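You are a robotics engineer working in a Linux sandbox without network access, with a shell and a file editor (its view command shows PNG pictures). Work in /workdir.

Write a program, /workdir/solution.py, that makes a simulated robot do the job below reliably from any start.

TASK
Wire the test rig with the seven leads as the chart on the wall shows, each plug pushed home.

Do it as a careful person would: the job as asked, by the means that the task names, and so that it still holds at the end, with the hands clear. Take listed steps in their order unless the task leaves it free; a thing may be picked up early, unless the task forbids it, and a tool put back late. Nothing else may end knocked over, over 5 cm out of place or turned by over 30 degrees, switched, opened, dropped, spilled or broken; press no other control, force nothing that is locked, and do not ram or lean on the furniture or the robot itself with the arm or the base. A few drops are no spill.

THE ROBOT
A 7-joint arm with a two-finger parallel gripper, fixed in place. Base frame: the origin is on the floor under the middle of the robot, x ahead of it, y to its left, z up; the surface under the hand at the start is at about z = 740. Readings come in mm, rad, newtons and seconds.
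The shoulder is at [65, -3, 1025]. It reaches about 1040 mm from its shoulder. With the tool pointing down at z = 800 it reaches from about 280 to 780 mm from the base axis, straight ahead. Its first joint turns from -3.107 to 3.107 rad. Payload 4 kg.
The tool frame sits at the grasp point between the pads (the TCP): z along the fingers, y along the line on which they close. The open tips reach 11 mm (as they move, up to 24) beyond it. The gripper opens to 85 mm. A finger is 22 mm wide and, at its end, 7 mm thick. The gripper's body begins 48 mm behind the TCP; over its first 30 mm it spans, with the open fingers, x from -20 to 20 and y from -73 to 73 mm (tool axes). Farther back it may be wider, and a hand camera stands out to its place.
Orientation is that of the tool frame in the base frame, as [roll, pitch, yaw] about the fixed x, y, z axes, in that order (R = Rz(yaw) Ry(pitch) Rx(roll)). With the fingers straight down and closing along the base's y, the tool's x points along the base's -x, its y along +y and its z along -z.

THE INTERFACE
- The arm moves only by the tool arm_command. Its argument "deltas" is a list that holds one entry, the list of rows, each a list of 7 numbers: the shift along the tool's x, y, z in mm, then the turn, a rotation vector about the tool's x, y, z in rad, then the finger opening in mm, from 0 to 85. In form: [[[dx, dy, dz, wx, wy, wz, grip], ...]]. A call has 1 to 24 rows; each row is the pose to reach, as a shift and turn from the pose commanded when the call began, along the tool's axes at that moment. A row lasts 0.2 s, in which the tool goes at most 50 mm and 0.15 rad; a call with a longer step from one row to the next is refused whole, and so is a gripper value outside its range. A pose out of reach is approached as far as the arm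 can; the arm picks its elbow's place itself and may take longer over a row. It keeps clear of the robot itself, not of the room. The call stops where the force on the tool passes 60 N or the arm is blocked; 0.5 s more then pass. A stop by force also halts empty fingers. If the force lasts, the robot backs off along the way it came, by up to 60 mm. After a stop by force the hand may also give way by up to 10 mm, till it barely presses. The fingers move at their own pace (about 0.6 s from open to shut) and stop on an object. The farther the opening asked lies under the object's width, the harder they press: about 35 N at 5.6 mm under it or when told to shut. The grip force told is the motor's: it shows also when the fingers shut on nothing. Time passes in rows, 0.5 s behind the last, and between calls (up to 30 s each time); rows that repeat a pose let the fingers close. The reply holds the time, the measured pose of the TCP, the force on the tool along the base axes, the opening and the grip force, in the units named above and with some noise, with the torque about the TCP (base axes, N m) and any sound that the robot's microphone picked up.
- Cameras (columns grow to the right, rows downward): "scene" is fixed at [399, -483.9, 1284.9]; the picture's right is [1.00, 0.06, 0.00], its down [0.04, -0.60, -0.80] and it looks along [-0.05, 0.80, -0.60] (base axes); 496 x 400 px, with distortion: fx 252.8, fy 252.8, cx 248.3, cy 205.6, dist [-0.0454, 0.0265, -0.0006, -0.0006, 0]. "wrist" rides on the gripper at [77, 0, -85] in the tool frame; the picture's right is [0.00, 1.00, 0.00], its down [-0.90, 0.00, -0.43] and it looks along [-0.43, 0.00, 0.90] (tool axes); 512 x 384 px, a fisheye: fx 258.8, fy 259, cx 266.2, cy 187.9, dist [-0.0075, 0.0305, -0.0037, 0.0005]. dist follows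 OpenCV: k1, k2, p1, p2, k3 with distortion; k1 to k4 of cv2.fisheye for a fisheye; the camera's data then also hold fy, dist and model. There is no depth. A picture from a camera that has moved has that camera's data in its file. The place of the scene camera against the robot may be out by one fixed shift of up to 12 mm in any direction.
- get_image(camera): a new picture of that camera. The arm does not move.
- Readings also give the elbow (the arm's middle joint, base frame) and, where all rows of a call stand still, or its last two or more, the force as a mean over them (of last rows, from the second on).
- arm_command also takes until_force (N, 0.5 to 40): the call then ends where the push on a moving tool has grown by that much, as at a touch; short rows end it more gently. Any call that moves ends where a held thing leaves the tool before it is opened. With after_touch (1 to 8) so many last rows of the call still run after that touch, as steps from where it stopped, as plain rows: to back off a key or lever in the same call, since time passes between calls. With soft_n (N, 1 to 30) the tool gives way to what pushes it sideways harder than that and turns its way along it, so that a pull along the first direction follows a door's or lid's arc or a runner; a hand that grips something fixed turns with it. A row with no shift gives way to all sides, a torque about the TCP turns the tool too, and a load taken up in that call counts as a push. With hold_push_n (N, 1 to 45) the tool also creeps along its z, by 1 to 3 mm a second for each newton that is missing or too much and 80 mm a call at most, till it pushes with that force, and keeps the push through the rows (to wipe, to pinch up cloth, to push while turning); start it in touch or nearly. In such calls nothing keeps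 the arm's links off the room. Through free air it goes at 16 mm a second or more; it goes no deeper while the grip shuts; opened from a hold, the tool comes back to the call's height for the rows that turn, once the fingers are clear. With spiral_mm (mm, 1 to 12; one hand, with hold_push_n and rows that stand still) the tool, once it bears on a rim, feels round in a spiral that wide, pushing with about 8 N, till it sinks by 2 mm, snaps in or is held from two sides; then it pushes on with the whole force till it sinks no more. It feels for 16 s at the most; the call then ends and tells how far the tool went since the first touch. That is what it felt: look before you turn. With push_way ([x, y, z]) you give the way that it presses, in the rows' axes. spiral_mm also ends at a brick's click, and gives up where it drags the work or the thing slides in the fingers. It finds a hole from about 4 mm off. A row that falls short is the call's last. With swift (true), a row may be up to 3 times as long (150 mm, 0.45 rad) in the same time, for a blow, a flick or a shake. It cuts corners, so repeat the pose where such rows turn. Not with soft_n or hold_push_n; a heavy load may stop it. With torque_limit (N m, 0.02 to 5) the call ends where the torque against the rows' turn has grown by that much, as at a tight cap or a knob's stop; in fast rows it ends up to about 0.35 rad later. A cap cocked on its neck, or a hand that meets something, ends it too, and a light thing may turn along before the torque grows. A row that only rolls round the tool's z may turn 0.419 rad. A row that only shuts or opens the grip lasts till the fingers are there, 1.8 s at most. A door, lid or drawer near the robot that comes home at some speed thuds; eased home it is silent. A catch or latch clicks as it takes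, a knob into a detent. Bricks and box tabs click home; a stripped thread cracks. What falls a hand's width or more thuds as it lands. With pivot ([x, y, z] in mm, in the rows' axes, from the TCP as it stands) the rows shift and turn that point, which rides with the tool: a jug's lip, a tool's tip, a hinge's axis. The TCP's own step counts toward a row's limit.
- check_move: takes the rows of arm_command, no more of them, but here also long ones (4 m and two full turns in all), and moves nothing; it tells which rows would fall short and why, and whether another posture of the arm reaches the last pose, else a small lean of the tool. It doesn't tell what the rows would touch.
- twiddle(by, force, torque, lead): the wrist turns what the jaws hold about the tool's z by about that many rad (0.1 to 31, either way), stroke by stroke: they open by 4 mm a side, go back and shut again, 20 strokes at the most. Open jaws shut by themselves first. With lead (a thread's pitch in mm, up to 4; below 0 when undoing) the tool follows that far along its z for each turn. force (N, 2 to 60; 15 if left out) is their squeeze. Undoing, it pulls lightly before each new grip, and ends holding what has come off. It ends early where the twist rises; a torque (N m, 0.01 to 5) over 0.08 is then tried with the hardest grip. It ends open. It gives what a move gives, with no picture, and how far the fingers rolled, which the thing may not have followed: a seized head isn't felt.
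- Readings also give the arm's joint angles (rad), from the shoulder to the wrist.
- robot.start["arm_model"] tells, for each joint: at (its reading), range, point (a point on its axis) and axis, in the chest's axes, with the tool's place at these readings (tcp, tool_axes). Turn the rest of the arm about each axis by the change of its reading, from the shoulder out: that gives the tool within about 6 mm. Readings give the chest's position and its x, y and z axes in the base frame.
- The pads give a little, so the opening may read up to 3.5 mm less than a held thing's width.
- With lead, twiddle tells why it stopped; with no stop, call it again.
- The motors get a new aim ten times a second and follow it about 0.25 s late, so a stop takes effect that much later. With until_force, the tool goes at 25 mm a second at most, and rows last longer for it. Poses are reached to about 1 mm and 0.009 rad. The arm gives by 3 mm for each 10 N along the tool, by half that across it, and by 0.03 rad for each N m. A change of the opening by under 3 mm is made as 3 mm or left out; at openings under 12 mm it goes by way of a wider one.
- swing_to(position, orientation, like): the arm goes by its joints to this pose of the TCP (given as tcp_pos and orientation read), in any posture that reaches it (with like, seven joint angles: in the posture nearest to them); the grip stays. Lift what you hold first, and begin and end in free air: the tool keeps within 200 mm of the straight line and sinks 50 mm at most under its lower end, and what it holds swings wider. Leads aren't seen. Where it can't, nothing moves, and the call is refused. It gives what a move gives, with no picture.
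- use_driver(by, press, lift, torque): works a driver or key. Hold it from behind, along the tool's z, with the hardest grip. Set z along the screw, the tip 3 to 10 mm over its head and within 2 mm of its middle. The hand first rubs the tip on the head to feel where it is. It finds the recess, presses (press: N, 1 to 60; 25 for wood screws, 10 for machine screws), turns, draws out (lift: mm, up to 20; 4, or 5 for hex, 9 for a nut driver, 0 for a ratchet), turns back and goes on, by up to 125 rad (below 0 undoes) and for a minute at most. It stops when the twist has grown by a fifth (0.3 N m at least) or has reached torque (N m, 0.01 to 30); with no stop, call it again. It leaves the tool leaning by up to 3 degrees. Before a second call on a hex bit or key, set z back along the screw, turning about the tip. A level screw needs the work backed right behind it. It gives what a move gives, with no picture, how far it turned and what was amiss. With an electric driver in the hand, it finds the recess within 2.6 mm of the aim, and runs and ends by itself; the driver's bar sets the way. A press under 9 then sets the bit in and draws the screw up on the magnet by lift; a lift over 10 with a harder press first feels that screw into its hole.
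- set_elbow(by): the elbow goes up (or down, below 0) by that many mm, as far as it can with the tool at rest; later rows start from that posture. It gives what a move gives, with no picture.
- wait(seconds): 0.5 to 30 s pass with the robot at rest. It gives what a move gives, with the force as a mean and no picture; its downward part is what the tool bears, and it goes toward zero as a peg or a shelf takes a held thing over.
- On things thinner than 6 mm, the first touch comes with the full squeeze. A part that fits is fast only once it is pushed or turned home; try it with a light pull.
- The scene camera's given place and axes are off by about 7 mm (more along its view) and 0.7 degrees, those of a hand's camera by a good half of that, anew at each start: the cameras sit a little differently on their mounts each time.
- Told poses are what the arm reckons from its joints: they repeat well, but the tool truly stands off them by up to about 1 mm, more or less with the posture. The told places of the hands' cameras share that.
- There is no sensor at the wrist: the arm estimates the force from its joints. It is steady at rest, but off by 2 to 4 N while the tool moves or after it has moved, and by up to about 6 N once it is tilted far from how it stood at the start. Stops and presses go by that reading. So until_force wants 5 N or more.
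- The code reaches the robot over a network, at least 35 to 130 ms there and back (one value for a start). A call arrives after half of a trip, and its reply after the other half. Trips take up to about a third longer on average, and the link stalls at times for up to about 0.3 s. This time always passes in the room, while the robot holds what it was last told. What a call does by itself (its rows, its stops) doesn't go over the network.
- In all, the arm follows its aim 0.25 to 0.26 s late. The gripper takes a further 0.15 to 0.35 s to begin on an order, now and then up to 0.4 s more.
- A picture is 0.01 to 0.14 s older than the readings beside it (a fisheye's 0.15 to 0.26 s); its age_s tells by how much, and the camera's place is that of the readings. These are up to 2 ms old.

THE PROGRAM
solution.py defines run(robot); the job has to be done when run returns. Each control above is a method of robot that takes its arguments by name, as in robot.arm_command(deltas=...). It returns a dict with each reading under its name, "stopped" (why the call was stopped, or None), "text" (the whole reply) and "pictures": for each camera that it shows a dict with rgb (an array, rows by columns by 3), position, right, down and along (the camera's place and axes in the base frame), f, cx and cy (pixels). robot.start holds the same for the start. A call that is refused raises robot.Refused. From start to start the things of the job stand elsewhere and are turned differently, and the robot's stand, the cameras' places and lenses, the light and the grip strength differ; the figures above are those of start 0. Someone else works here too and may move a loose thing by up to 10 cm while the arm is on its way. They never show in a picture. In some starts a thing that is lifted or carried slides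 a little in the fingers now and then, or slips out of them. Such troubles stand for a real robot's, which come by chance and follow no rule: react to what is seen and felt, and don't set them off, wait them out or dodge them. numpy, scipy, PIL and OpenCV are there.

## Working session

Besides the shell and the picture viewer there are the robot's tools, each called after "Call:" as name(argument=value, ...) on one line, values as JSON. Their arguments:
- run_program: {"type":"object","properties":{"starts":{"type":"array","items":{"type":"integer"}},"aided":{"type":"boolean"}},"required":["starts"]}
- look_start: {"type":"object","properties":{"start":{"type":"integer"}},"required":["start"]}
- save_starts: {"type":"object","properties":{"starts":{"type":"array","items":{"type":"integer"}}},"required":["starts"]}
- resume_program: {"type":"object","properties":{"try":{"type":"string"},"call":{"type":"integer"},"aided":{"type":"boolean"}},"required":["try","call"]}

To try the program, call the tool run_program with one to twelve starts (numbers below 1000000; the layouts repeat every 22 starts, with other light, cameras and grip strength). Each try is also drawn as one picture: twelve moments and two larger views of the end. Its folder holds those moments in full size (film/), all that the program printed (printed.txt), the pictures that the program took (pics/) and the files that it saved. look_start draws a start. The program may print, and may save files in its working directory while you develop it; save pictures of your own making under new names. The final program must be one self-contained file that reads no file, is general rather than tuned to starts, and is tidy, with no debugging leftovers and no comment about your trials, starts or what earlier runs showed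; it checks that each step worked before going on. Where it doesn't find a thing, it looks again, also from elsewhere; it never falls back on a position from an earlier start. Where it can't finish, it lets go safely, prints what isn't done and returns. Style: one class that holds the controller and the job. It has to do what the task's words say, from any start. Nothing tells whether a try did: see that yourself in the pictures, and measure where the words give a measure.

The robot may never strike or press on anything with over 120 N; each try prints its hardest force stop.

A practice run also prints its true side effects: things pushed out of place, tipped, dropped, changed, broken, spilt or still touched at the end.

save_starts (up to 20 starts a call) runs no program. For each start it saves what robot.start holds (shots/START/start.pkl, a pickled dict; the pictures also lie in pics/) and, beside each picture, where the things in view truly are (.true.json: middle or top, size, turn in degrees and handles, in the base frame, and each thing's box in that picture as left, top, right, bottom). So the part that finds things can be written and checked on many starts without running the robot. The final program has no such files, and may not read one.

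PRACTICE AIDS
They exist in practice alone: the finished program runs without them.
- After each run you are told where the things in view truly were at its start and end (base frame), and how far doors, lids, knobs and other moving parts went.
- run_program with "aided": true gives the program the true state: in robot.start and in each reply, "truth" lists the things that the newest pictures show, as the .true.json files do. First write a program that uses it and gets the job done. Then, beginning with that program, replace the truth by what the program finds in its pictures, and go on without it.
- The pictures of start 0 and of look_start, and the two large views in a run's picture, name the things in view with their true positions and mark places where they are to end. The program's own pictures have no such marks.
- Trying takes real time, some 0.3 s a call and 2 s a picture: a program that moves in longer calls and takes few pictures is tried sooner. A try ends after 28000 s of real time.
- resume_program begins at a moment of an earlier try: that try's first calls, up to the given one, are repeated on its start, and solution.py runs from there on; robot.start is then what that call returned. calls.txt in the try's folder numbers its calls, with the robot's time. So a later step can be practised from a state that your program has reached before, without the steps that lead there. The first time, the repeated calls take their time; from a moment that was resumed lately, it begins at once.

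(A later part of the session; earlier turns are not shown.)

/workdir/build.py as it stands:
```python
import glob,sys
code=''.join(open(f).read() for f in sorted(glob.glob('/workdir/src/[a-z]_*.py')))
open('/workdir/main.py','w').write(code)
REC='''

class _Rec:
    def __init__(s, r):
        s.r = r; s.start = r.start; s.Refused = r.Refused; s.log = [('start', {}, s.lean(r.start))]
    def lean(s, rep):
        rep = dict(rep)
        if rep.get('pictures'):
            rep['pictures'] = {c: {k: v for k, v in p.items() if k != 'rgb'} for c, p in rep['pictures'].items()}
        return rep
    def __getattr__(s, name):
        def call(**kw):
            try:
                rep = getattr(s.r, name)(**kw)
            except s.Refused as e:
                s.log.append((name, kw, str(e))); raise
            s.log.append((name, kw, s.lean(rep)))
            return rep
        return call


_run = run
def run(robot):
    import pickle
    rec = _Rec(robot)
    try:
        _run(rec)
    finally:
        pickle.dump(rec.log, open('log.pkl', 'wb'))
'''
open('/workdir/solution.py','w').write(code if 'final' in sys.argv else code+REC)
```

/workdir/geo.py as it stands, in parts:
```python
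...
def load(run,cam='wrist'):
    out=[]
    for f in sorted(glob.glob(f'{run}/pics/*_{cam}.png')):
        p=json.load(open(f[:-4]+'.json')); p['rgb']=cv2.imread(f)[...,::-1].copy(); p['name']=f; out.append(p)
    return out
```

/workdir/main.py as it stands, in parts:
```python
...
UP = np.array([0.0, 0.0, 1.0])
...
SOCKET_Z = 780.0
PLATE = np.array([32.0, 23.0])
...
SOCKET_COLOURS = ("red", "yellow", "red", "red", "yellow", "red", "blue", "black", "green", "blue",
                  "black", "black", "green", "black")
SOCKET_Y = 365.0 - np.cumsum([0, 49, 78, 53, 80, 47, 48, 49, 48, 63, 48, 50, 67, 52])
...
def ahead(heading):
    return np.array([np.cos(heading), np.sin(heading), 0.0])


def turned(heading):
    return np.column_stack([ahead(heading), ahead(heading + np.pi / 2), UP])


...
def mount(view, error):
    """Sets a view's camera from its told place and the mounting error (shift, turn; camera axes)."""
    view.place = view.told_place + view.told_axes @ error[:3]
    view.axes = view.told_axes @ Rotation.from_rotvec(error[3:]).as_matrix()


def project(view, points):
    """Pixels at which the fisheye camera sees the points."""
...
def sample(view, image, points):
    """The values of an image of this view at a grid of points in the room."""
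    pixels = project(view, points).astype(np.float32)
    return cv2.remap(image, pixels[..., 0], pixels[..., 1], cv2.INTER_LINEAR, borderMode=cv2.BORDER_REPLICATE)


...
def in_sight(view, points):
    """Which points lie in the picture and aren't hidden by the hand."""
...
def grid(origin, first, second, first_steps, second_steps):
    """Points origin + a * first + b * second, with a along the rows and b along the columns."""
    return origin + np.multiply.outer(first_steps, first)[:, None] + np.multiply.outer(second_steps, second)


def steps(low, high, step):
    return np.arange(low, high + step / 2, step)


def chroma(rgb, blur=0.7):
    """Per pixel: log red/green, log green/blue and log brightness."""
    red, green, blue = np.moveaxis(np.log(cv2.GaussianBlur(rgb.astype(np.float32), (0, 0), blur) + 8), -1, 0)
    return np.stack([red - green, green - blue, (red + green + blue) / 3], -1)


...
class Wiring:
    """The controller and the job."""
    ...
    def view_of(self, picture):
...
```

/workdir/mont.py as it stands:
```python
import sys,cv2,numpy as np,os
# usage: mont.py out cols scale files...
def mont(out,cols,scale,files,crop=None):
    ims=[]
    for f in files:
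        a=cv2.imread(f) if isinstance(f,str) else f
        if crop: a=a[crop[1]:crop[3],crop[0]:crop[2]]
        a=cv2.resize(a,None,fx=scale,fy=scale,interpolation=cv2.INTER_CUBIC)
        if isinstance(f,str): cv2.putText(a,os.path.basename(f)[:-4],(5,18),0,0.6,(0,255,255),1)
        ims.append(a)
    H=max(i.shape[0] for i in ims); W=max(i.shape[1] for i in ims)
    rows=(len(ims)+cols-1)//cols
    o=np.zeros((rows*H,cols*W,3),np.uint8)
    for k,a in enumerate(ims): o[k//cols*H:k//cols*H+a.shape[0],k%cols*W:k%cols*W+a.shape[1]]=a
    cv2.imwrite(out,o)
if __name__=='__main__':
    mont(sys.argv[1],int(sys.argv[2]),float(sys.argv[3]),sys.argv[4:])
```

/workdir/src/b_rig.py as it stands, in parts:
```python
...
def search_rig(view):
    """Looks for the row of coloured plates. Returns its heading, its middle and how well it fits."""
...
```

View /workdir/v/a.png

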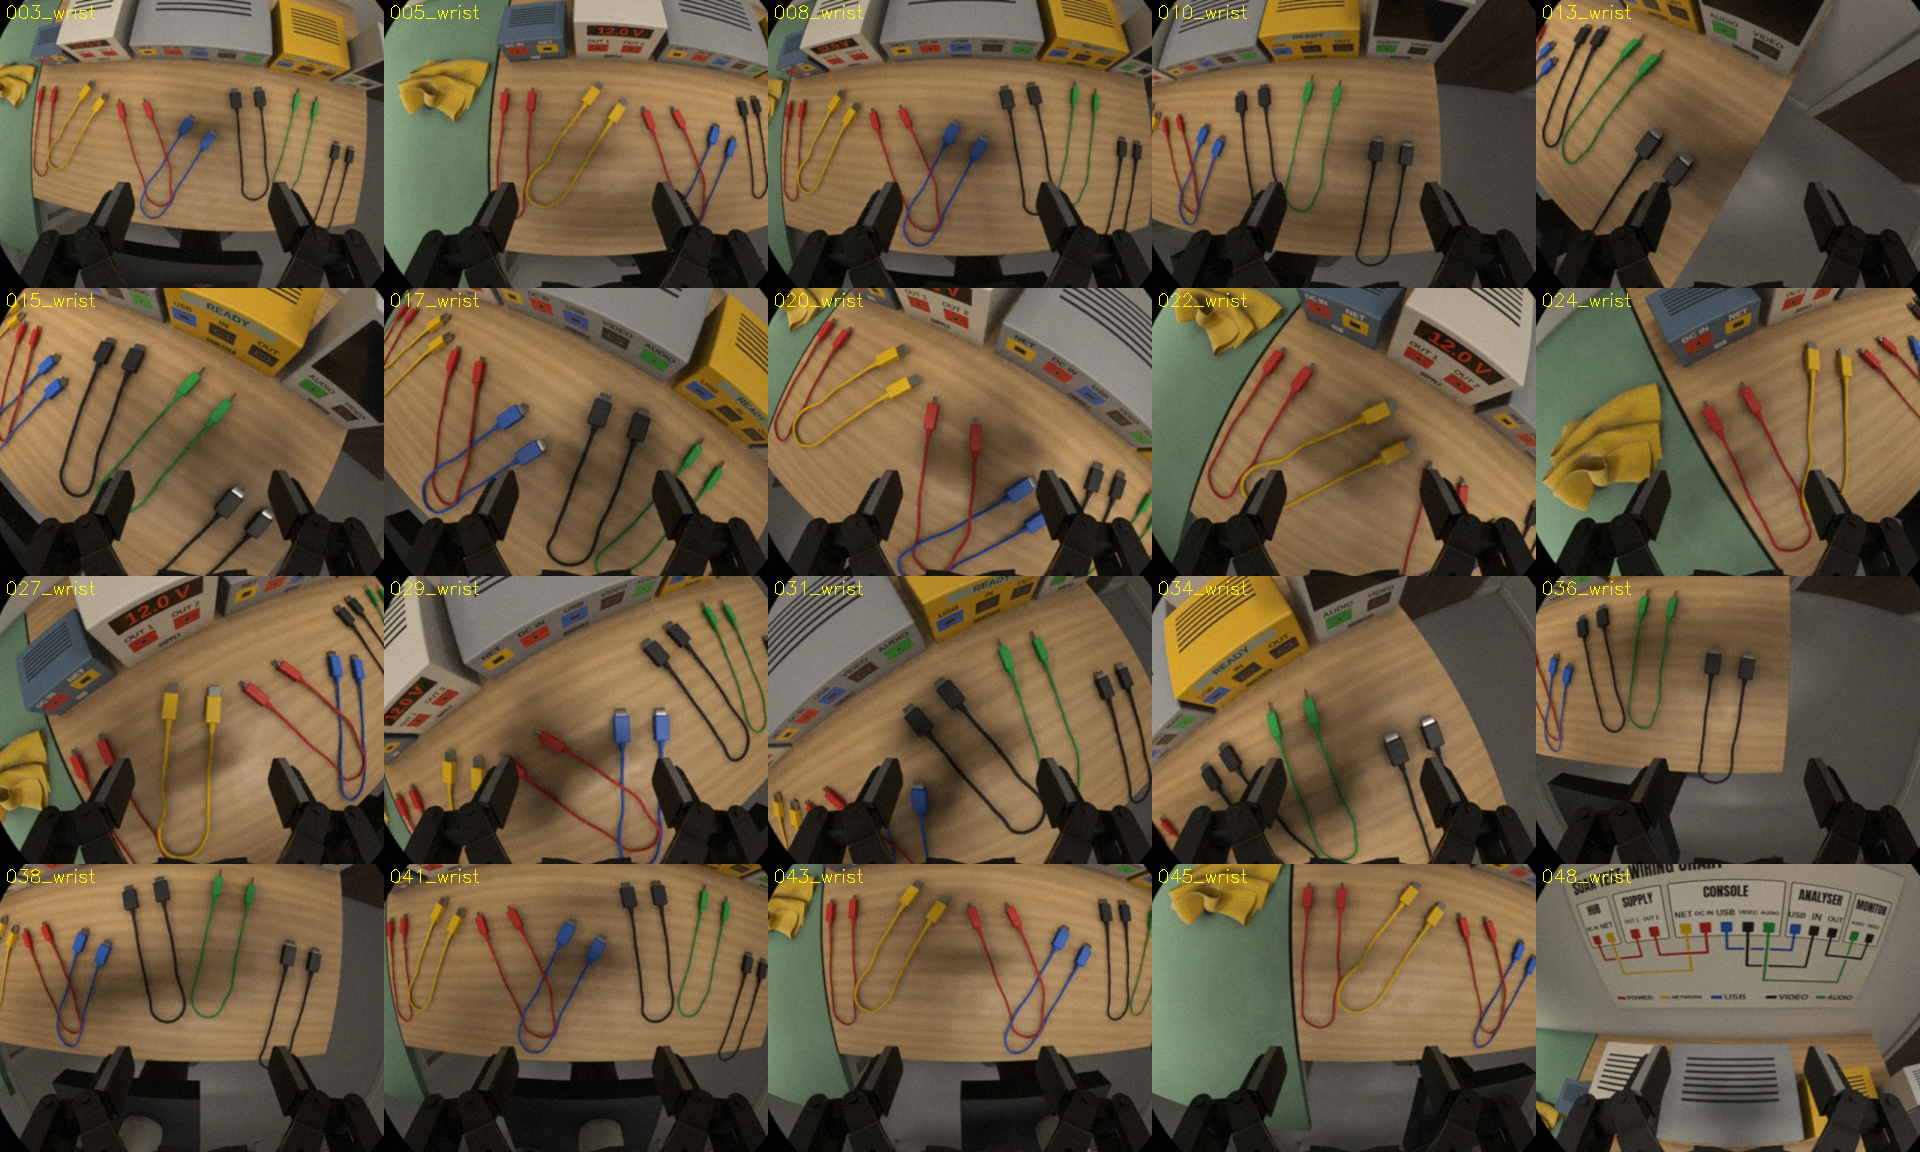

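```bash
cd /workdir && cat >> src/b_rig.py <<'E'
def find_plate(view, centre, colour, reach):
    """Pixels of the four corners of the plate that is within `reach` of `centre`, or None."""
    sight = centre - view.place
    corners = np.array([[0, a, b] for a in (-0.5, 0.5) for b in (-0.5, 0.5)])
    if sight[0] < 0.4 * np.linalg.norm(sight) or np.linalg.norm(sight) > 400:
        return None
    if not in_sight(view, centre + corners * [0, *PLATE + 2 * reach]).all():
        return None
    cell = 0.5
    across, up = (steps(-half - reach - 6, half + reach + 6, cell) for half in PLATE / 2)
    rgb = sample(view, view.rgb.astype(np.float32), grid(centre, ahead(np.pi / 2), UP, across, up))
    a, b, light = np.moveaxis(chroma(rgb, 1.0), -1, 0)
    strength = {"red": a, "yellow": b + a / 2, "blue": -a - b, "green": b / 2 - a, "black": -light}[colour]
    size = np.round(PLATE / cell).astype(int)
    contrast = ndimage.uniform_filter(strength, size) - ndimage.uniform_filter(strength, size + 8)
    contrast[(abs(across) > reach)[:, None] | (abs(up) > reach)] = -1
    middle = np.unravel_index(contrast.argmax(), contrast.shape)
    if contrast.max() < 0.03:
        return None
    smooth = cv2.GaussianBlur(rgb, (0, 0), 1.0)
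    edges = []
    for axis, places in enumerate((across, up)):
        band = np.arange(-size[1 - axis] // 2 + 6, size[1 - axis] // 2 - 5) + middle[1 - axis]
        slope = np.linalg.norm(np.gradient(smooth.take(band, 1 - axis).mean(1 - axis), axis=0), axis=1)
        for side in (-1, 1):
            first = middle[axis] + side * size[axis] // 2 - 5
            peak = first + slope[first:first + 11].argmax()
            before, at, after = slope[peak - 1:peak + 2]
            edges.append(places[peak] + cell * np.clip((after - before) / (4 * at - 2 * before - 2 * after + 1e-9), -1, 1))
    if abs(np.diff(edges)[::2] - PLATE).max() > 3:
        return None
    return project(view, centre + np.array([[0, y, z] for y in edges[:2] for z in edges[2:]]))


def fit_rig(views):
    """Fits the sockets and the camera's mounting error to the plates in the views.

    Returns the mounting error, the rig's origin and heading, the sockets in that frame,
    how often each was seen and the typical misfit in pixels.
    """
    corners = np.array([[0, a, b] for a in (-0.5, 0.5) for b in (-0.5, 0.5)])
    count = len(SOCKET_Y)
    spread = np.r_[[5.0] * 3, [0.01] * 3, 50, 50, 0.1, 0.3, 1, 1, [0.5] * count, [1.0] * count]

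    def sockets_of(x):
        return np.column_stack([x[12:12 + count], SOCKET_Y + x[12 + count:], np.full(count, SOCKET_Z + x[9])])

    def placed(x, points):
        return points @ turned(x[8]).T + [x[6], x[7], 0]

    def misfits(x):
        outlines = placed(x, sockets_of(x)[:, None] + corners * [0, *PLATE + x[10:12]])
        errors = []
        for view, found in zip(views, plates):
            mount(view, x[:6])
            errors += [(project(view, outlines[list(found)]) - list(found.values())).ravel()] if found else []
        return np.concatenate([*errors, 0.5 * x / spread])

    x = np.zeros(len(spread))
    for reach in (14, 6, 3):
        plates = []
        for view in views:
            mount(view, x[:6])
            found = {k: find_plate(view, centre, SOCKET_COLOURS[k], reach) for k, centre in enumerate(placed(x, sockets_of(x)))}
            plates.append({k: pixels for k, pixels in found.items() if pixels is not None})
        fit = least_squares(misfits, x, x_scale=spread, loss="soft_l1", f_scale=0.4, max_nfev=20)
        x = fit.x
    return SimpleNamespace(mount_error=x[:6], origin=np.array([x[6], x[7], 0]), heading=x[8], sockets=sockets_of(x),
                           seen=np.array([sum(k in found for found in plates) for k in range(count)]),
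                           misfit=np.median(abs(fit.fun)), fit=fit)


E
cat > off.py <<'E'
import sys,glob,pickle,cv2,time; sys.path.insert(0,'/workdir')
import main
from main import *
def records(run):
    log=pickle.load(open(run+'/log.pkl','rb'))
    files={c:sorted(glob.glob(f'{run}/pics/*_{c}.png'),key=lambda f:int(f.split('/')[-1].split('_')[0])) for c in('wrist','scene')}
    for n,kw,r in log:
        if isinstance(r,dict):
            for c,p in (r.get('pictures') or {}).items():
                f=files[c].pop(0); p['rgb']=cv2.imread(f)[...,::-1].copy(); p['file']=f
    return log
def views(run,origin=None,heading=None,err=None):
    log=records(run); w=Wiring(SimpleNamespace(start=log[0][2])); out=[]
    if origin is not None: w.origin,w.frame=origin,turned(heading)
    if err is not None: w.mount_error=err
    for n,kw,r in log:
        if n=='get_image' or n=='start':
            if 'wrist' in r['pictures']:
                v=w.view_of(r['pictures']['wrist']); v.file=r['pictures']['wrist']['file']; out.append(v)
        elif isinstance(r,dict) and 'tcp_pos' in r: w.reading=r
    return out
E
python3 build.py; cat > t7.py <<'E'
from off import *
np.set_printoptions(suppress=True,linewidth=200,precision=2)
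res={}
for run in sys.argv[1:]:
    V=views(run); h,m,sc=search_rig(V[1]); o=m-SOCKET_Z*UP
    V=views(run,o,h); t=time.time()
    r=fit_rig(V[2:15]); x=r.fit.x
    sd=np.sqrt(np.diag(np.linalg.inv(r.fit.jac.T@r.fit.jac)))*0.25
    print(run[5:],round(sc,1),'cal',x[:3],np.degrees(x[3:6]),'org',r.origin[:2],np.degrees(h+r.heading).round(2),'z,W,H',x[9:12],'mis %.2f'%r.misfit,r.seen,'%.1fs'%(time.time()-t))
    if len(sys.argv)<4: print('  sd',sd[:3],np.degrees(sd[3:6]),sd[6:8])
    print('   dx',r.sockets[:,0].round(1)); print('   dy',(r.sockets[:,1]-SOCKET_Y).round(1))
    pickle.dump((o+turned(h)@r.origin,h+r.heading,r.mount_error,r.sockets),open(run+'/rig.pkl','wb'))
E
python3 t7.py runs/008_start*
```

```text
008_start0 6.8 cal [-0.17 -0.36 -0.86] [-0.28  0.08  0.36] org [ 0.64 -2.7 ] 44.98 z,W,H [ 0.    0.05 -0.24] mis 0.16 [3 4 6 6 6 6 3 6 4 6 6 5 4 4] 0.6s
  sd [0.09 0.1  0.16] [0.02 0.02 0.01] [0.09 0.15]
   dx [ 0.3 -0.2 -0.1 -0.1 -0.1 -0.   0.4  0.  -0.  -0.1 -0.  -0.  -0.   0.1]
   dy [ 0.4  0.1  0.  -0.  -0.  -0.   0.  -0.1 -0.   0.  -0.  -0.1 -0.1 -0.2]
008_start4 4.3 cal [-0.84 -3.89  6.56] [ 0.08 -0.09  0.05] org [-0.    2.15] 0.02 z,W,H [ 0.01 -0.18 -0.77] mis 0.16 [3 4 7 6 4 6 5 6 5 6 6 5 4 4] 0.7s
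  sd [0.08 0.09 0.16] [0.02 0.02 0.01] [0.08 0.14]
   dx [ 0.2 -0.2 -0.1 -0.  -0.   0.   0.1 -0.  -0.  -0.   0.  -0.  -0.   0. ]
   dy [ 0.1 -0.2 -0.1 -0.   0.1  0.  -0.1  0.1  0.1  0.   0.   0.  -0.  -0.1]
```

Call:
run_program(starts=[7,8,11,12,16,17,20,1])

```text
start 7: the program ran to its end; ended at 53 s after 40 calls; force stops 1, the hardest at 70 N; side effects: none; picture: runs/009_start7/film.png
truly, at the start (base frame, mm): red power lead middle [453.0, 166.0, 745.0]; red power plug middle [541.0, 239.0, 746.0], turned -64.0 degrees; red power plug middle [562.0, 196.0, 746.0], turned -64.0 degrees; yellow network lead middle [359.0, 223.0, 743.0]; yellow network plug middle [471.0, 190.0, 747.0], turned -118.0 degrees; yellow network plug middle [449.0, 148.0, 747.0], turned -118.0 degrees; red power lead middle [426.0, -11.0, 748.0]; red power plug middle [528.0, 46.0, 746.0], turned -82.0 degrees; red power plug middle [534.0, -2.0, 746.0], turned -82.0 degrees; blue usb lead middle [360.0, 36.0, 743.0]; blue usb plug middle [465.0, -11.0, 746.0], turned -126.0 degrees; blue usb plug middle [437.0, -49.0, 746.0], turned -126.0 degrees; black video lead middle [393.0, -211.0, 743.0]; black video plug middle [496.0, -162.0, 746.0], turned -76.0 degrees; black video plug middle [510.0, -207.0, 746.0], turned -76.0 degrees; green audio lead middle [367.0, -282.0, 742.0]
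truly, at the end (base frame, mm): red power lead middle [453.0, 166.0, 745.0]; red power plug middle [541.0, 239.0, 746.0], turned -64.0 degrees; red power plug middle [562.0, 196.0, 746.0], turned -64.0 degrees; yellow network lead middle [359.0, 223.0, 743.0]; yellow network plug middle [471.0, 190.0, 747.0], turned -118.0 degrees; yellow network plug middle [449.0, 148.0, 747.0], turned -118.0 degrees; red power lead middle [426.0, -11.0, 748.0]; red power plug middle [528.0, 46.0, 746.0], turned -82.0 degrees; red power plug middle [534.0, -2.0, 746.0], turned -82.0 degrees; blue usb lead middle [360.0, 36.0, 743.0]; blue usb plug middle [465.0, -11.0, 746.0], turned -126.0 degrees; blue usb plug middle [437.0, -49.0, 746.0], turned -126.0 degrees; black video lead middle [393.0, -211.0, 743.0]; black video plug middle [496.0, -162.0, 746.0], turned -76.0 degrees; black video plug middle [510.0, -207.0, 746.0], turned -76.0 degrees; green audio lead middle [367.0, -282.0, 742.0]
0.0 [580. -65. 780.] 5.369843488570281
0.0 [585. -65. 780.] 4.743757402535506

start 8: the program ran to its end; ended at 54 s after 40 calls; force stops 1, the hardest at 95 N; side effects: none; picture: runs/009_start8/film.png
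truly, at the start (base frame, mm): red power lead middle [415.0, 292.0, 743.0]; red power plug middle [527.0, 322.0, 746.0], turned -87.0 degrees; red power plug middle [529.0, 274.0, 746.0], turned -87.0 degrees; yellow network lead middle [366.0, 169.0, 745.0]; yellow network plug middle [462.0, 233.0, 747.0], turned -69.0 degrees; yellow network plug middle [477.0, 203.0, 747.0], turned -62.0 degrees; red power lead middle [356.0, 125.0, 743.0]; red power plug middle [467.0, 121.0, 746.0], turned -103.0 degrees; red power plug middle [469.0, 90.0, 746.0], turned -100.0 degrees; blue usb lead middle [371.0, -60.0, 743.0]; blue usb plug middle [475.0, -9.0, 746.0], turned -76.0 degrees; blue usb plug middle [487.0, -55.0, 746.0], turned -76.0 degrees; black video lead middle [427.0, -144.0, 743.0]; black video plug middle [540.0, -121.0, 746.0], turned -90.0 degrees; black video plug middle [539.0, -169.0, 746.0], turned -90.0 degrees; green audio lead middle [439.0, -276.0, 742.0]
truly, at the end (base frame, mm): red power lead middle [415.0, 292.0, 743.0]; red power plug middle [527.0, 322.0, 746.0], turned -87.0 degrees; red power plug middle [529.0, 274.0, 746.0], turned -87.0 degrees; yellow network lead middle [366.0, 169.0, 745.0]; yellow network plug middle [462.0, 233.0, 747.0], turned -69.0 degrees; yellow network plug middle [477.0, 203.0, 747.0], turned -62.0 degrees; red power lead middle [356.0, 125.0, 743.0]; red power plug middle [467.0, 121.0, 746.0], turned -103.0 degrees; red power plug middle [469.0, 90.0, 746.0], turned -100.0 degrees; blue usb lead middle [371.0, -60.0, 743.0]; blue usb plug middle [475.0, -9.0, 746.0], turned -76.0 degrees; blue usb plug middle [487.0, -55.0, 746.0], turned -76.0 degrees; black video lead middle [427.0, -144.0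, 743.0]; black video plug middle [540.0, -121.0, 746.0], turned -90.0 degrees; black video plug middle [539.0, -169.0, 746.0], turned -90.0 degrees; green audio lead middle [439.0, -276.0, 742.0]
0.0 [580. -25. 780.] 4.754355704423017
0.0 [585. -15. 780.] 4.565027659770079

start 11: the program ran to its end; ended at 47 s after 40 calls; force stops 0; side effects: none; picture: runs/009_start11/film.png
truly, at the start (base frame, mm): red power lead middle [119.0, 553.0, 743.0]; red power plug middle [167.0, 659.0, 746.0], turned -38.0 degrees; red power plug middle [204.0, 630.0, 746.0], turned -38.0 degrees; yellow network lead middle [132.0, 505.0, 745.0]; yellow network plug middle [243.0, 531.0, 747.0], turned -86.0 degrees; yellow network plug middle [246.0, 509.0, 747.0], turned -78.0 degrees; red power lead middle [304.0, 428.0, 743.0]; red power plug middle [354.0, 513.0, 746.0], turned -17.0 degrees; red power plug middle [400.0, 499.0, 746.0], turned -17.0 degrees; blue usb lead middle [291.0, 351.0, 743.0]; blue usb plug middle [364.0, 441.0, 746.0], turned -52.0 degrees; blue usb plug middle [394.0, 403.0, 746.0], turned -52.0 degrees; black video lead middle [386.0, 309.0, 743.0]; black video plug middle [486.0, 366.0, 746.0], turned -72.0 degrees; black video plug middle [501.0, 321.0, 746.0], turned -72.0 degrees; green audio lead middle [468.0, 139.0, 742.0]
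truly, at the end (base frame, mm): red power lead middle [119.0, 553.0, 743.0]; yellow network lead middle [132.0, 505.0, 745.0]; yellow network plug middle [246.0, 509.0, 747.0], turned -78.0 degrees; red power lead middle [304.0, 428.0, 743.0]; blue usb lead middle [291.0, 351.0, 743.0]; blue usb plug middle [364.0, 441.0, 746.0], turned -52.0 degrees; blue usb plug middle [394.0, 403.0, 746.0], turned -52.0 degrees; black video lead middle [386.0, 309.0, 743.0]; black video plug middle [486.0, 366.0, 746.0], turned -72.0 degrees; black video plug middle [501.0, 321.0, 746.0], turned -72.0 degrees; green audio lead middle [468.0, 139.0, 742.0]; green audio plug middle [505.0, 251.0, 746.0], turned -30.0 degrees; green audio plug middle [547.0, 227.0, 746.0], turned -30.0 degrees; black video lead middle [638.0, 82.0, 743.0]; black video plug middle [644.0, 197.0, 746.0], turned -15.0 degrees; black video plug middle [691.0, 185.0, 746.0], turned -15.0 degrees
46.0 [483.15778892 478.73118867 780.        ] 3.820927267905302
46.0 [501.01787678 468.43472027 780.        ] 5.795028125878402

start 12: the program ran to its end; ended at 51 s after 40 calls; force stops 0; side effects: none; picture: runs/009_start12/film.png
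truly, at the start (base frame, mm): red power lead middle [56.0, 626.0, 743.0]; red power plug middle [163.0, 669.0, 746.0], turned -80.0 degrees; red power plug middle [172.0, 622.0, 746.0], turned -80.0 degrees; yellow network lead middle [198.0, 557.0, 743.0]; yellow network plug middle [264.0, 653.0, 747.0], turned -46.0 degrees; yellow network plug middle [297.0, 619.0, 747.0], turned -46.0 degrees; red power lead middle [264.0, 410.0, 743.0]; red power plug middle [307.0, 518.0, 746.0], turned -34.0 degrees; red power plug middle [347.0, 491.0, 746.0], turned -34.0 degrees; blue usb lead middle [403.0, 318.0, 743.0]; blue usb plug middle [433.0, 429.0, 746.0], turned -27.0 degrees; blue usb plug middle [476.0, 407.0, 746.0], turned -27.0 degrees; black video lead middle [514.0, 258.0, 743.0]; black video plug middle [571.0, 358.0, 746.0], turned -42.0 degrees; black video plug middle [607.0, 326.0, 746.0], turned -42.0 degrees; green audio lead middle [583.0, 151.0, 748.0]
truly, at the end (base frame, mm): red power lead middle [56.0, 626.0, 743.0]; red power plug middle [172.0, 622.0, 746.0], turned -80.0 degrees; yellow network lead middle [198.0, 557.0, 743.0]; yellow network plug middle [297.0, 619.0, 747.0], turned -46.0 degrees; red power lead middle [264.0, 410.0, 743.0]; blue usb lead middle [403.0, 318.0, 743.0]; blue usb plug middle [433.0, 429.0, 746.0], turned -27.0 degrees; blue usb plug middle [476.0, 407.0, 746.0], turned -27.0 degrees; black video lead middle [514.0, 258.0, 743.0]; black video plug middle [571.0, 358.0, 746.0], turned -42.0 degrees; black video plug middle [607.0, 326.0, 746.0], turned -42.0 degrees; green audio lead middle [583.0, 151.0, 748.0]; green audio plug middle [619.0, 262.0, 746.0], turned -32.0 degrees; green audio plug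 middle [660.0, 237.0, 746.0], turned -32.0 degrees; black video lead middle [497.0, 121.0, 743.0]; black video plug middle [605.0, 161.0, 746.0], turned -81.0 degrees
45.0 [494.97474683 473.76154339 780.        ] 6.148920780058929
45.0 [491.43921292 477.2970773  780.        ] 6.656699335213729

start 16: the program ran to its end; ended at 50 s after 40 calls; force stops 0; side effects: none; picture: runs/009_start16/film.png
truly, at the start (base frame, mm): red power lead middle [151.0, 549.0, 743.0]; red power plug middle [230.0, 634.0, 746.0], turned -55.0 degrees; red power plug middle [258.0, 595.0, 746.0], turned -55.0 degrees; yellow network lead middle [206.0, 502.0, 743.0]; yellow network plug middle [304.0, 568.0, 747.0], turned -68.0 degrees; yellow network plug middle [320.0, 522.0, 747.0], turned -69.0 degrees; red power lead middle [329.0, 389.0, 743.0]; red power plug middle [408.0, 474.0, 746.0], turned -55.0 degrees; red power plug middle [435.0, 434.0, 746.0], turned -55.0 degrees; blue usb lead middle [470.0, 299.0, 743.0]; blue usb plug middle [578.0, 340.0, 746.0], turned -81.0 degrees; blue usb plug middle [585.0, 293.0, 746.0], turned -81.0 degrees; black video lead middle [490.0, 142.0, 743.0]; black video plug middle [488.0, 258.0, 746.0], turned -11.0 degrees; black video plug middle [535.0, 248.0, 746.0], turned -11.0 degrees; green audio lead middle [601.0, 138.0, 748.0]
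truly, at the end (base frame, mm): red power lead middle [151.0, 549.0, 743.0]; red power plug middle [258.0, 595.0, 746.0], turned -55.0 degrees; yellow network lead middle [206.0, 502.0, 743.0]; yellow network plug middle [304.0, 568.0, 747.0], turned -68.0 degrees; yellow network plug middle [320.0, 522.0, 747.0], turned -69.0 degrees; red power lead middle [329.0, 389.0, 743.0]; red power plug middle [435.0, 434.0, 746.0], turned -55.0 degrees; blue usb lead middle [470.0, 299.0, 743.0]; blue usb plug middle [578.0, 340.0, 746.0], turned -81.0 degrees; blue usb plug middle [585.0, 293.0, 746.0], turned -81.0 degrees; black video lead middle [490.0, 142.0, 743.0]; black video plug middle [488.0, 258.0, 746.0], turned -11.0 degrees; black video plug middle [535.0, 248.0, 746.0], turned -11.0 degrees; green audio lead middle [601.0, 138.0, 748.0]; black video lead middle [553.0, 71.0, 744.0]; black video plug middle [648.0, 136.0, 746.0], turned -68.0 degrees
45.0 [530.33008589 431.33513652 780.        ] 5.844148045416899
45.0 [519.72348417 441.94173824 780.        ] 6.24105766975505

start 17: the program ran to its end; ended at 53 s after 40 calls; force stops 1, the hardest at 78 N; side effects: none; picture: runs/009_start17/film.png
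truly, at the start (base frame, mm): red power lead middle [349.0, 224.0, 743.0]; red power plug middle [439.0, 297.0, 747.0], turned -63.0 degrees; red power plug middle [464.0, 250.0, 747.0], turned -67.0 degrees; yellow network lead middle [399.0, 241.0, 745.0]; yellow network plug middle [506.0, 195.0, 747.0], turned -126.0 degrees; yellow network plug middle [479.0, 155.0, 747.0], turned -125.0 degrees; red power lead middle [305.0, -35.0, 743.0]; red power plug middle [419.0, -12.0, 746.0], turned -90.0 degrees; red power plug middle [418.0, -60.0, 746.0], turned -90.0 degrees; blue usb lead middle [395.0, 28.0, 743.0]; blue usb plug middle [510.0, 35.0, 746.0], turned -99.0 degrees; blue usb plug middle [503.0, -12.0, 746.0], turned -99.0 degrees; black video lead middle [353.0, -153.0, 743.0]; black video plug middle [466.0, -133.0, 746.0], turned -92.0 degrees; black video plug middle [465.0, -181.0, 746.0], turned -92.0 degrees; green audio lead middle [428.0, -296.0, 742.0]
truly, at the end (base frame, mm): red power lead middle [305.0, -35.0, 743.0]; red power plug middle [419.0, -12.0, 746.0], turned -90.0 degrees; red power plug middle [418.0, -60.0, 746.0], turned -90.0 degrees; blue usb lead middle [395.0, 28.0, 743.0]; black video lead middle [353.0, -153.0, 743.0]; black video plug middle [466.0, -133.0, 746.0], turned -92.0 degrees; black video plug middle [465.0, -181.0, 746.0], turned -92.0 degrees; green audio lead middle [428.0, -296.0, 742.0]; green audio plug middle [539.0, -255.0, 746.0], turned -81.0 degrees; green audio plug middle [546.0, -303.0, 746.0], turned -81.0 degrees; black video lead middle [289.0, -367.0, 743.0]; black video plug middle [404.0, -362.0, 746.0], turned -100.0 degrees; black video plug middle [396.0, -410.0, 746.0],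 turned -100.0 degrees
0.0 [585. -65. 780.] 4.7085618730746
0.0 [585. -65. 780.] 4.47626607679946

start 20: the program ran to its end; ended at 51 s after 40 calls; force stops 0; side effects: none; picture: runs/009_start20/film.png
truly, at the start (base frame, mm): red power lead middle [448.0, 126.0, 743.0]; red power plug middle [544.0, 192.0, 746.0], turned -70.0 degrees; red power plug middle [561.0, 146.0, 746.0], turned -68.0 degrees; yellow network lead middle [434.0, 84.0, 745.0]; yellow network plug middle [548.0, 67.0, 747.0], turned -108.0 degrees; yellow network plug middle [538.0, 35.0, 747.0], turned -104.0 degrees; red power lead middle [501.0, 24.0, 744.0]; red power plug middle [609.0, 32.0, 746.0], turned -88.0 degrees; red power plug middle [610.0, -16.0, 746.0], turned -89.0 degrees; blue usb lead middle [443.0, -47.0, 743.0]; blue usb plug middle [557.0, -58.0, 746.0], turned -108.0 degrees; blue usb plug middle [543.0, -104.0, 746.0], turned -108.0 degrees; black video lead middle [430.0, -340.0, 743.0]; black video plug middle [525.0, -275.0, 746.0], turned -66.0 degrees; black video plug middle [543.0, -319.0, 746.0], turned -67.0 degrees; green audio lead middle [430.0, -419.0, 742.0]
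truly, at the end (base frame, mm): red power lead middle [448.0, 126.0, 743.0]; red power plug middle [544.0, 192.0, 746.0], turned -70.0 degrees; red power plug middle [561.0, 146.0, 746.0], turned -68.0 degrees; yellow network lead middle [434.0, 84.0, 745.0]; yellow network plug middle [548.0, 67.0, 747.0], turned -108.0 degrees; yellow network plug middle [538.0, 35.0, 747.0], turned -104.0 degrees; red power lead middle [501.0, 24.0, 744.0]; red power plug middle [609.0, 32.0, 746.0], turned -88.0 degrees; red power plug middle [610.0, -16.0, 746.0], turned -89.0 degrees; blue usb lead middle [443.0, -47.0, 743.0]; blue usb plug middle [557.0, -58.0, 746.0], turned -108.0 degrees; blue usb plug middle [543.0, -104.0, 746.0], turned -108.0 degrees; black video lead middle [430.0, -340.0, 743.0]; black video plug middle [525.0, -275.0, 746.0], turned -66.0 degrees; black video plug middle [543.0, -319.0, 746.0], turned -67.0 degrees; green audio lead middle [430.0, -419.0, 742.0]
0.0 [ 635. -170.  780.] 5.264506137009688
0.0 [ 625. -160.  780.] 4.507960459228583

start 1: the program ran to its end; ended at 48 s after 40 calls; force stops 0; side effects: none; picture: runs/009_start1/film.png
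truly, at the start (base frame, mm): red power lead middle [112.0, 494.0, 743.0]; red power plug middle [206.0, 561.0, 746.0], turned -66.0 degrees; red power plug middle [225.0, 517.0, 746.0], turned -66.0 degrees; yellow network lead middle [213.0, 465.0, 743.0]; yellow network plug middle [311.0, 528.0, 747.0], turned -69.0 degrees; yellow network plug middle [328.0, 483.0, 747.0], turned -69.0 degrees; red power lead middle [394.0, 343.0, 743.0]; red power plug middle [421.0, 455.0, 746.0], turned -26.0 degrees; red power plug middle [465.0, 434.0, 746.0], turned -26.0 degrees; blue usb lead middle [392.0, 221.0, 743.0]; blue usb plug middle [444.0, 324.0, 746.0], turned -39.0 degrees; blue usb plug middle [481.0, 294.0, 746.0], turned -39.0 degrees; black video lead middle [508.0, 195.0, 743.0]; black video plug middle [552.0, 301.0, 746.0], turned -34.0 degrees; black video plug middle [592.0, 274.0, 746.0], turned -34.0 degrees; green audio lead middle [615.0, 132.0, 742.0]
truly, at the end (base frame, mm): red power lead middle [112.0, 494.0, 743.0]; red power plug middle [206.0, 561.0, 746.0], turned -66.0 degrees; red power plug middle [225.0, 517.0, 746.0], turned -66.0 degrees; yellow network lead middle [213.0, 465.0, 743.0]; yellow network plug middle [311.0, 528.0, 747.0], turned -69.0 degrees; yellow network plug middle [328.0, 483.0, 747.0], turned -69.0 degrees; red power lead middle [394.0, 343.0, 743.0]; red power plug middle [421.0, 455.0, 746.0], turned -26.0 degrees; red power plug middle [465.0, 434.0, 746.0], turned -26.0 degrees; blue usb lead middle [392.0, 221.0, 743.0]; blue usb plug middle [444.0, 324.0, 746.0], turned -39.0 degrees; blue usb plug middle [481.0, 294.0, 746.0], turned -39.0 degrees; black video lead middle [508.0, 195.0, 743.0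]; black video plug middle [552.0, 301.0, 746.0], turned -34.0 degrees; black video plug middle [592.0, 274.0, 746.0], turned -34.0 degrees; green audio lead middle [615.0, 132.0, 742.0]
43.0 [579.90065043 397.19672157 780.        ] 4.320190792914458
44.0 [562.21360028 403.90700373 780.        ] 5.730389570828506
```

```bash
cd /workdir && python3 - <<'E'
import pickle,numpy as np
for s in (7,8,17):
    log=pickle.load(open(f'runs/009_start{s}/log.pkl','rb'))
    for i,(n,k,r) in enumerate(log):
        if n=='arm_command' and (r['stopped'] or 'reach' in r['text']): print(s,i,len(k['deltas'][0]),r['text'],'\nprev',log[i-2][2]['tcp_pos'],log[i-2][2]['joint angles'])
print(log[0][2]['arm_model']['range'])
E
python3 t7.py runs/009_start*
```

```text
7 19 11 time: 31.5
tcp_pos: [447.4, 251.2, 857.7]
orientation: [-3.14, -0.521, 0.021]
contact_force: [-1.4, 0.4, 0.0]
torque: [-0.19, -0.11, -0.13]
width: 85.1
finger_force: 0.1
joint angles: [3.06, -1.089, 1.655, 2.203, 1.682, 1.48, -2.117]
elbow: [430.2, -18.0, 1224.9]
out of reach, approached as far as the arm can: row 5 (row 5: joint 1 at its end (1 is at the shoulder); short by 13.0 mm and 0.07 rad)
joints allow a turn about the tool's z of: [0.873, -5.061]
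chest position: [-0.0, 0.0, 1024.8]
chest axes: [[1.0, 0.0, 0.0], [0.0, 1.0, 0.0], [0.0, 0.0, 1.0]] 
prev [447.4, 175.4, 857.9] [2.581, -0.801, 1.822, 2.41, 1.834, 0.742, -1.564]
7 29 8 time: 40.9
tcp_pos: [767.1, -359.0, 894.8]
orientation: [3.136, -0.353, 0.283]
contact_force: [0.4, 0.6, -0.2]
torque: [-0.17, 0.02, -0.15]
width: 85.1
finger_force: 0.0
joint angles: [2.536, -1.37, 1.517, 0.044, 1.358, 1.532, 0.822]
elbow: [403.9, -224.0, 1114.8]
out of reach, approached as far as the arm can: row 4 (row 4: joint 4 at its end (1 is at the shoulder); short by 24.0 mm and 0.105 rad)
joints allow a turn about the tool's z of: [3.84, -2.269]
chest position: [-0.0, 0.0, 1024.8]
chest axes: [[1.0, 0.0, 0.0], [0.0, 1.0, 0.0], [0.0, 0.0, 1.0]] 
prev [783.7, -305.6, 857.2] [2.211, -1.428, 1.557, 0.972, 1.471, 1.141, -0.028]
7 39 16 time: 53.1
tcp_pos: [832.4, -17.8, 1001.0]
orientation: [3.077, -1.105, 0.241]
contact_force: [-10.3, 3.5, 0.3]
torque: [-0.09, -0.24, -0.26]
width: 83.2
finger_force: 0.0
joint angles: [2.325, -1.424, 1.428, 1.632, 2.217, 0.881, -0.888]
elbow: [351.8, -295.3, 1091.8]
joints allow a turn about the tool's z of: [3.142, -5.585]
chest position: [-0.3, 0.1, 1024.8]
chest axes: [[1.0, 0.0, 0.0003], [0.0, 1.0, -0.0001], [-0.0003, 0.0001, 1.0]]
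stops so far: 1, the hardest at 70 N
stopped in row 14: the force on the tool passed its limit at 70 N (the readings are from after the stop); the commanded pose is now the measured one 
prev [584.8, 274.6, 892.2] [2.943, -1.15, 1.627, 1.644, 1.484, 1.354, -1.185]
8 19 11 time: 31.6
tcp_pos: [448.2, 277.3, 858.6]
orientation: [-3.135, -0.522, 0.175]
contact_force: [0.1, 0.4, 0.7]
torque: [0.0, -0.01, -0.1]
width: 85.2
finger_force: 0.0
joint angles: [3.058, -1.171, 1.58, 2.192, 1.74, 1.517, -1.965]
elbow: [445.1, -20.0, 1194.1]
out of reach, approached as far as the arm can: row 4 (row 4: joint 1 at its end (1 is at the shoulder); short by 19.0 mm and 0.122 rad)
joints allow a turn about the tool's z of: [1.047, -5.061]
chest position: [0.0, -0.1, 1025.0]
chest axes: [[1.0, 0.0, 0.0], [0.0, 1.0, 0.0], [0.0, 0.0, 1.0]] 
prev [447.1, 225.7, 858.2] [2.784, -0.749, 1.93, 2.344, 1.813, 0.709, -1.656]
8 27 6 time: 38.8
tcp_pos: [820.6, -163.8, 855.9]
orientation: [-3.136, -0.647, 0.171]
contact_force: [-3.0, 2.4, 1.6]
torque: [0.07, -0.45, -0.23]
width: 85.2
finger_force: 0.1
joint angles: [2.292, -1.477, 1.518, 1.203, 1.627, 1.018, -0.215]
elbow: [343.8, -307.0, 1070.8]
joints allow a turn about the tool's z of: [2.793, -3.142]
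chest position: [-0.2, -0.3, 1025.0]
chest axes: [[1.0, 0.0, 0.0002], [0.0, 1.0, 0.0002], [-0.0002, -0.0002, 1.0]]
stops so far: 1, the hardest at 95 N
stopped in row 4: the force on the tool passed its limit at 95 N (the readings are from after the stop); the commanded pose is now the measured one 
prev [763.3, -98.4, 855.7] [2.314, -1.417, 1.527, 1.391, 1.634, 1.159, -0.433]
8 37 6 time: 50.1
tcp_pos: [367.6, 295.8, 951.0]
orientation: [-3.138, -0.136, 0.002]
contact_force: [1.3, -0.8, -0.2]
torque: [0.33, 0.08, -0.01]
width: 85.2
finger_force: 0.1
joint angles: [3.063, -0.775, 1.646, 1.845, 0.944, 1.332, -1.667]
elbow: [350.2, -10.0, 1330.0]
out of reach, approached as far as the arm can: row 4 (row 4: joint 1 at its end (1 is at the shoulder); short by 22.0 mm and 0.0 rad)
joints allow a turn about the tool's z of: [1.396, -4.712]
chest position: [0.0, -0.1, 1025.0]
chest axes: [[1.0, 0.0, 0.0], [0.0, 1.0, 0.0], [0.0, 0.0, 1.0]]
stops so far: 1, the hardest at 95 N 
prev [367.2, 153.1, 951.0] [2.494, -0.569, 1.527, 2.105, 0.775, 1.11, -1.325]
17 19 11 time: 30.6
tcp_pos: [447.4, 251.5, 857.7]
orientation: [-3.141, -0.52, 0.021]
contact_force: [-0.8, 1.1, -0.6]
torque: [-0.31, -0.12, -0.07]
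width: 85.2
finger_force: 0.1
joint angles: [3.061, -1.093, 1.651, 2.199, 1.681, 1.489, -2.114]
elbow: [431.1, -18.1, 1224.2]
out of reach, approached as far as the arm can: row 5 (row 5: joint 1 at its end (1 is at the shoulder); short by 13.0 mm and 0.07 rad)
joints allow a turn about the tool's z of: [0.873, -5.061]
chest position: [-0.0, 0.1, 1024.6]
chest axes: [[1.0, 0.0, 0.0], [0.0, 1.0, 0.0], [0.0, 0.0, 1.0]] 
prev [447.2, 175.4, 858.0] [2.58, -0.803, 1.822, 2.409, 1.829, 0.74, -1.553]
17 29 8 time: 40.1
tcp_pos: [767.0, -359.6, 894.1]
orientation: [3.14, -0.356, 0.283]
contact_force: [0.1, 1.0, 0.4]
torque: [-0.29, -0.02, 0.11]
width: 85.2
finger_force: 0.0
joint angles: [2.536, -1.368, 1.604, 0.037, 1.265, 1.531, 0.831]
elbow: [404.9, -224.0, 1115.0]
out of reach, approached as far as the arm can: row 4 (row 4: joint 4 at its end (1 is at the shoulder); short by 24.0 mm and 0.105 rad)
joints allow a turn about the tool's z of: [3.84, -2.269]
chest position: [-0.0, 0.1, 1024.6]
chest axes: [[1.0, 0.0, 0.0], [0.0, 1.0, 0.0], [0.0, 0.0, 1.0]] 
prev [783.6, -305.9, 856.7] [2.211, -1.428, 1.56, 0.974, 1.473, 1.14, -0.031]
17 39 16 time: 52.4
tcp_pos: [831.2, -23.5, 1005.3]
orientation: [3.101, -1.113, 0.229]
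contact_force: [-10.8, 0.2, 3.9]
torque: [-0.16, -0.28, -0.15]
width: 83.6
finger_force: 0.1
joint angles: [2.293, -1.222, 1.681, 1.63, 2.169, 0.627, -1.089]
elbow: [329.1, -287.0, 1175.0]
joints allow a turn about the tool's z of: [3.142, -5.411]
chest position: [-0.4, 0.1, 1024.6]
chest axes: [[1.0, 0.0, 0.0005], [0.0, 1.0, 0.0], [-0.0005, 0.0, 1.0]]
stops so far: 1, the hardest at 78 N
stopped in row 13: the force on the tool passed its limit at 78 N (the readings are from after the stop); the commanded pose is now the measured one 
prev [584.5, 274.4, 892.1] [2.964, -0.981, 1.855, 1.649, 1.314, 1.124, -1.138]
[[-3.05433, 3.05433], [-2.19911, 2.19911], [-3.05433, 3.05433], [0.03491, 2.53073], [-3.05433, 3.05433], [-2.04204, 2.04204], [-3.05433, 3.05433]]
009_start1 5.7 cal [ 1.95 -1.58  4.99] [ 0.17  0.08 -0.1 ] org [ 2.62 -1.96] 44.89 z,W,H [ 0.01 -0.03 -0.32] mis 0.19 [3 4 7 6 6 6 3 6 4 6 6 3 4 4] 0.7s
   dx [ 0.2 -0.4 -0.4 -0.4 -0.2 -0.1 -0.1 -0.1  0.   0.1  0.1  0.3  0.5  0.5]
   dy [ 0.3  0.1  0.   0.1  0.1  0.  -0.1 -0.1 -0.  -0.1 -0.1  0.1 -0.1 -0.1]
009_start11 5.8 cal [-4.1   3.48 -9.06] [-0.14 -0.42  0.13] org [-0.8  10.39] 45.07 z,W,H [-0.01 -0.1  -0.5 ] mis 0.20 [4 4 6 6 6 6 3 6 6 6 6 6 4 4] 0.7s
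   dx [ 0.6 -0.   0.2  0.2  0.2  0.1  0.1 -0.  -0.  -0.2 -0.2 -0.2 -0.2 -0.3]
   dy [ 0.  -0.3 -0.1 -0.  -0.   0.1  0.2  0.1  0.1  0.   0.  -0.  -0.1 -0.1]
009_start12 6.7 cal [ 0.21 -0.94 -0.55] [ 0.18  0.14 -0.05] org [ 0.62 -2.67] 45.05 z,W,H [ 0.01 -0.03 -0.35] mis 0.16 [4 4 7 6 6 6 2 6 3 6 6 5 4 4] 0.7s
   dx [ 0.2 -0.4 -0.1 -0.  -0.  -0.   0.3 -0.  -0.1 -0.   0.  -0.   0.   0. ]
   dy [ 0.4  0.1  0.1 -0.  -0.1 -0.   0.  -0.1  0.6 -0.1 -0.1 -0.1 -0.2 -0.4]
009_start16 6.2 cal [ 4.6  -3.08 -7.03] [0.03 0.2  0.06] org [ 4.95 -7.01] 45.08 z,W,H [-0.01 -0.21 -0.81] mis 0.19 [4 4 6 6 7 6 4 6 7 6 6 5 4 4] 0.7s
   dx [ 0.6 -0.1 -0.1 -0.2 -0.1  0.  -0.   0.  -0.  -0.   0.   0.   0.1  0.1]
   dy [ 0.1 -0.3 -0.2 -0.2 -0.1  0.1 -0.   0.1  0.2  0.1  0.1  0.   0.1 -0. ]
009_start17 4.5 cal [ 1.38 -1.93 -6.61] [-0.16 -0.08 -0.18] org [0.64 1.75] -0.03 z,W,H [-0.01 -0.21 -0.89] mis 0.18 [3 3 4 5 4 4 3 4 4 4 4 4 3 3] 0.5s
   dx [ 0.3 -0.3 -0.1 -0.   0.1  0.1 -0.   0.  -0.1 -0.   0.  -0.1 -0.   0. ]
   dy [ 0.4 -0.  -0.1 -0.1 -0.2 -0.1 -0.2 -0.2  0.   0.   0.1  0.   0.1  0.1]
009_start20 4.5 cal [  2.32  -0.03 -13.8 ] [0.3  0.36 0.04] org [10.1  -2.03] 0.08 z,W,H [-0.01 -0.06 -0.29] mis 0.14 [4 4 6 6 6 7 3 6 5 6 6 6 4 4] 0.6s
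   dx [ 0.5 -0.1 -0.  -0.1 -0.1 -0.2  0.1 -0.1 -0.1 -0.   0.   0.   0.1  0.1]
   dy [-0.2 -0.4 -0.3 -0.3 -0.2 -0.1 -0.   0.   0.1  0.3  0.3  0.2  0.3  0.2]
009_start7 4.7 cal [ 1.58  1.41 -5.43] [-0.14 -0.14  0.01] org [-0.21  2.37] 0.0 z,W,H [-0.01  0.01 -0.14] mis 0.17 [0 3 4 5 4 4 2 4 4 4 4 4 3 3] 0.6s
   dx [ 0.   0.   0.  -0.  -0.1 -0.   0.4 -0.1 -0.1 -0.2 -0.1 -0.   0.1  0.1]
   dy [ 0.  -0.6 -0.5 -0.4 -0.3 -0.2 -0.  -0.1  0.1  0.3  0.4  0.4  0.4  0.5]
009_start8 4.6 cal [ 2.57 -2.03 -9.  ] [-0.53 -0.03  0.16] org [0.71 1.78] -0.01 z,W,H [-0.01  0.1  -0.17] mis 0.16 [2 3 4 5 4 4 0 4 2 3 4 3 3 3] 0.6s
   dx [ 0.5 -0.2 -0.1 -0.1 -0.  -0.   0.  -0.   0.2 -0.1  0.  -0.   0.   0. ]
   dy [ 0.8  0.1 -0.1 -0.1 -0.2 -0.2 -0.  -0.3  0.4 -0.2 -0.   0.1  0.  -0.1]
```

```bash
cd /workdir && cat > t8.py <<'E'
from off import *
from mont import mont
ims=[]
for run in sys.argv[1:]:
    o,h,err,S=pickle.load(open(run+'/rig.pkl','rb')); V=views(run,o,h,err)
    P=grid(745*UP,ahead(0),ahead(np.pi/2),steps(20,-360,-1),steps(450,-450,-1))
    best=np.full(P.shape[:2],1e9); im=np.zeros(P.shape,np.uint8)
    for v in V[2:5]+(V[15:20] if run.split('start')[1] not in('7','8','17') else []):
        d=np.linalg.norm(P-v.place,axis=-1); d[~in_sight(v,P)]=1e9
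        m=d<best; im[m]=sample(v,v.rgb,P)[m]; best[m]=d[m]
    im=im[...,::-1].copy(); cv2.putText(im,run[5:],(5,370),0,0.7,(0,255,255),2)
    for y in SOCKET_Y: im[:20,int(450-y)]=255
    ims.append(im)
mont('v/a.png',2,1,ims)
E
python3 t8.py runs/009_start* 
```

```text
(no output)
```

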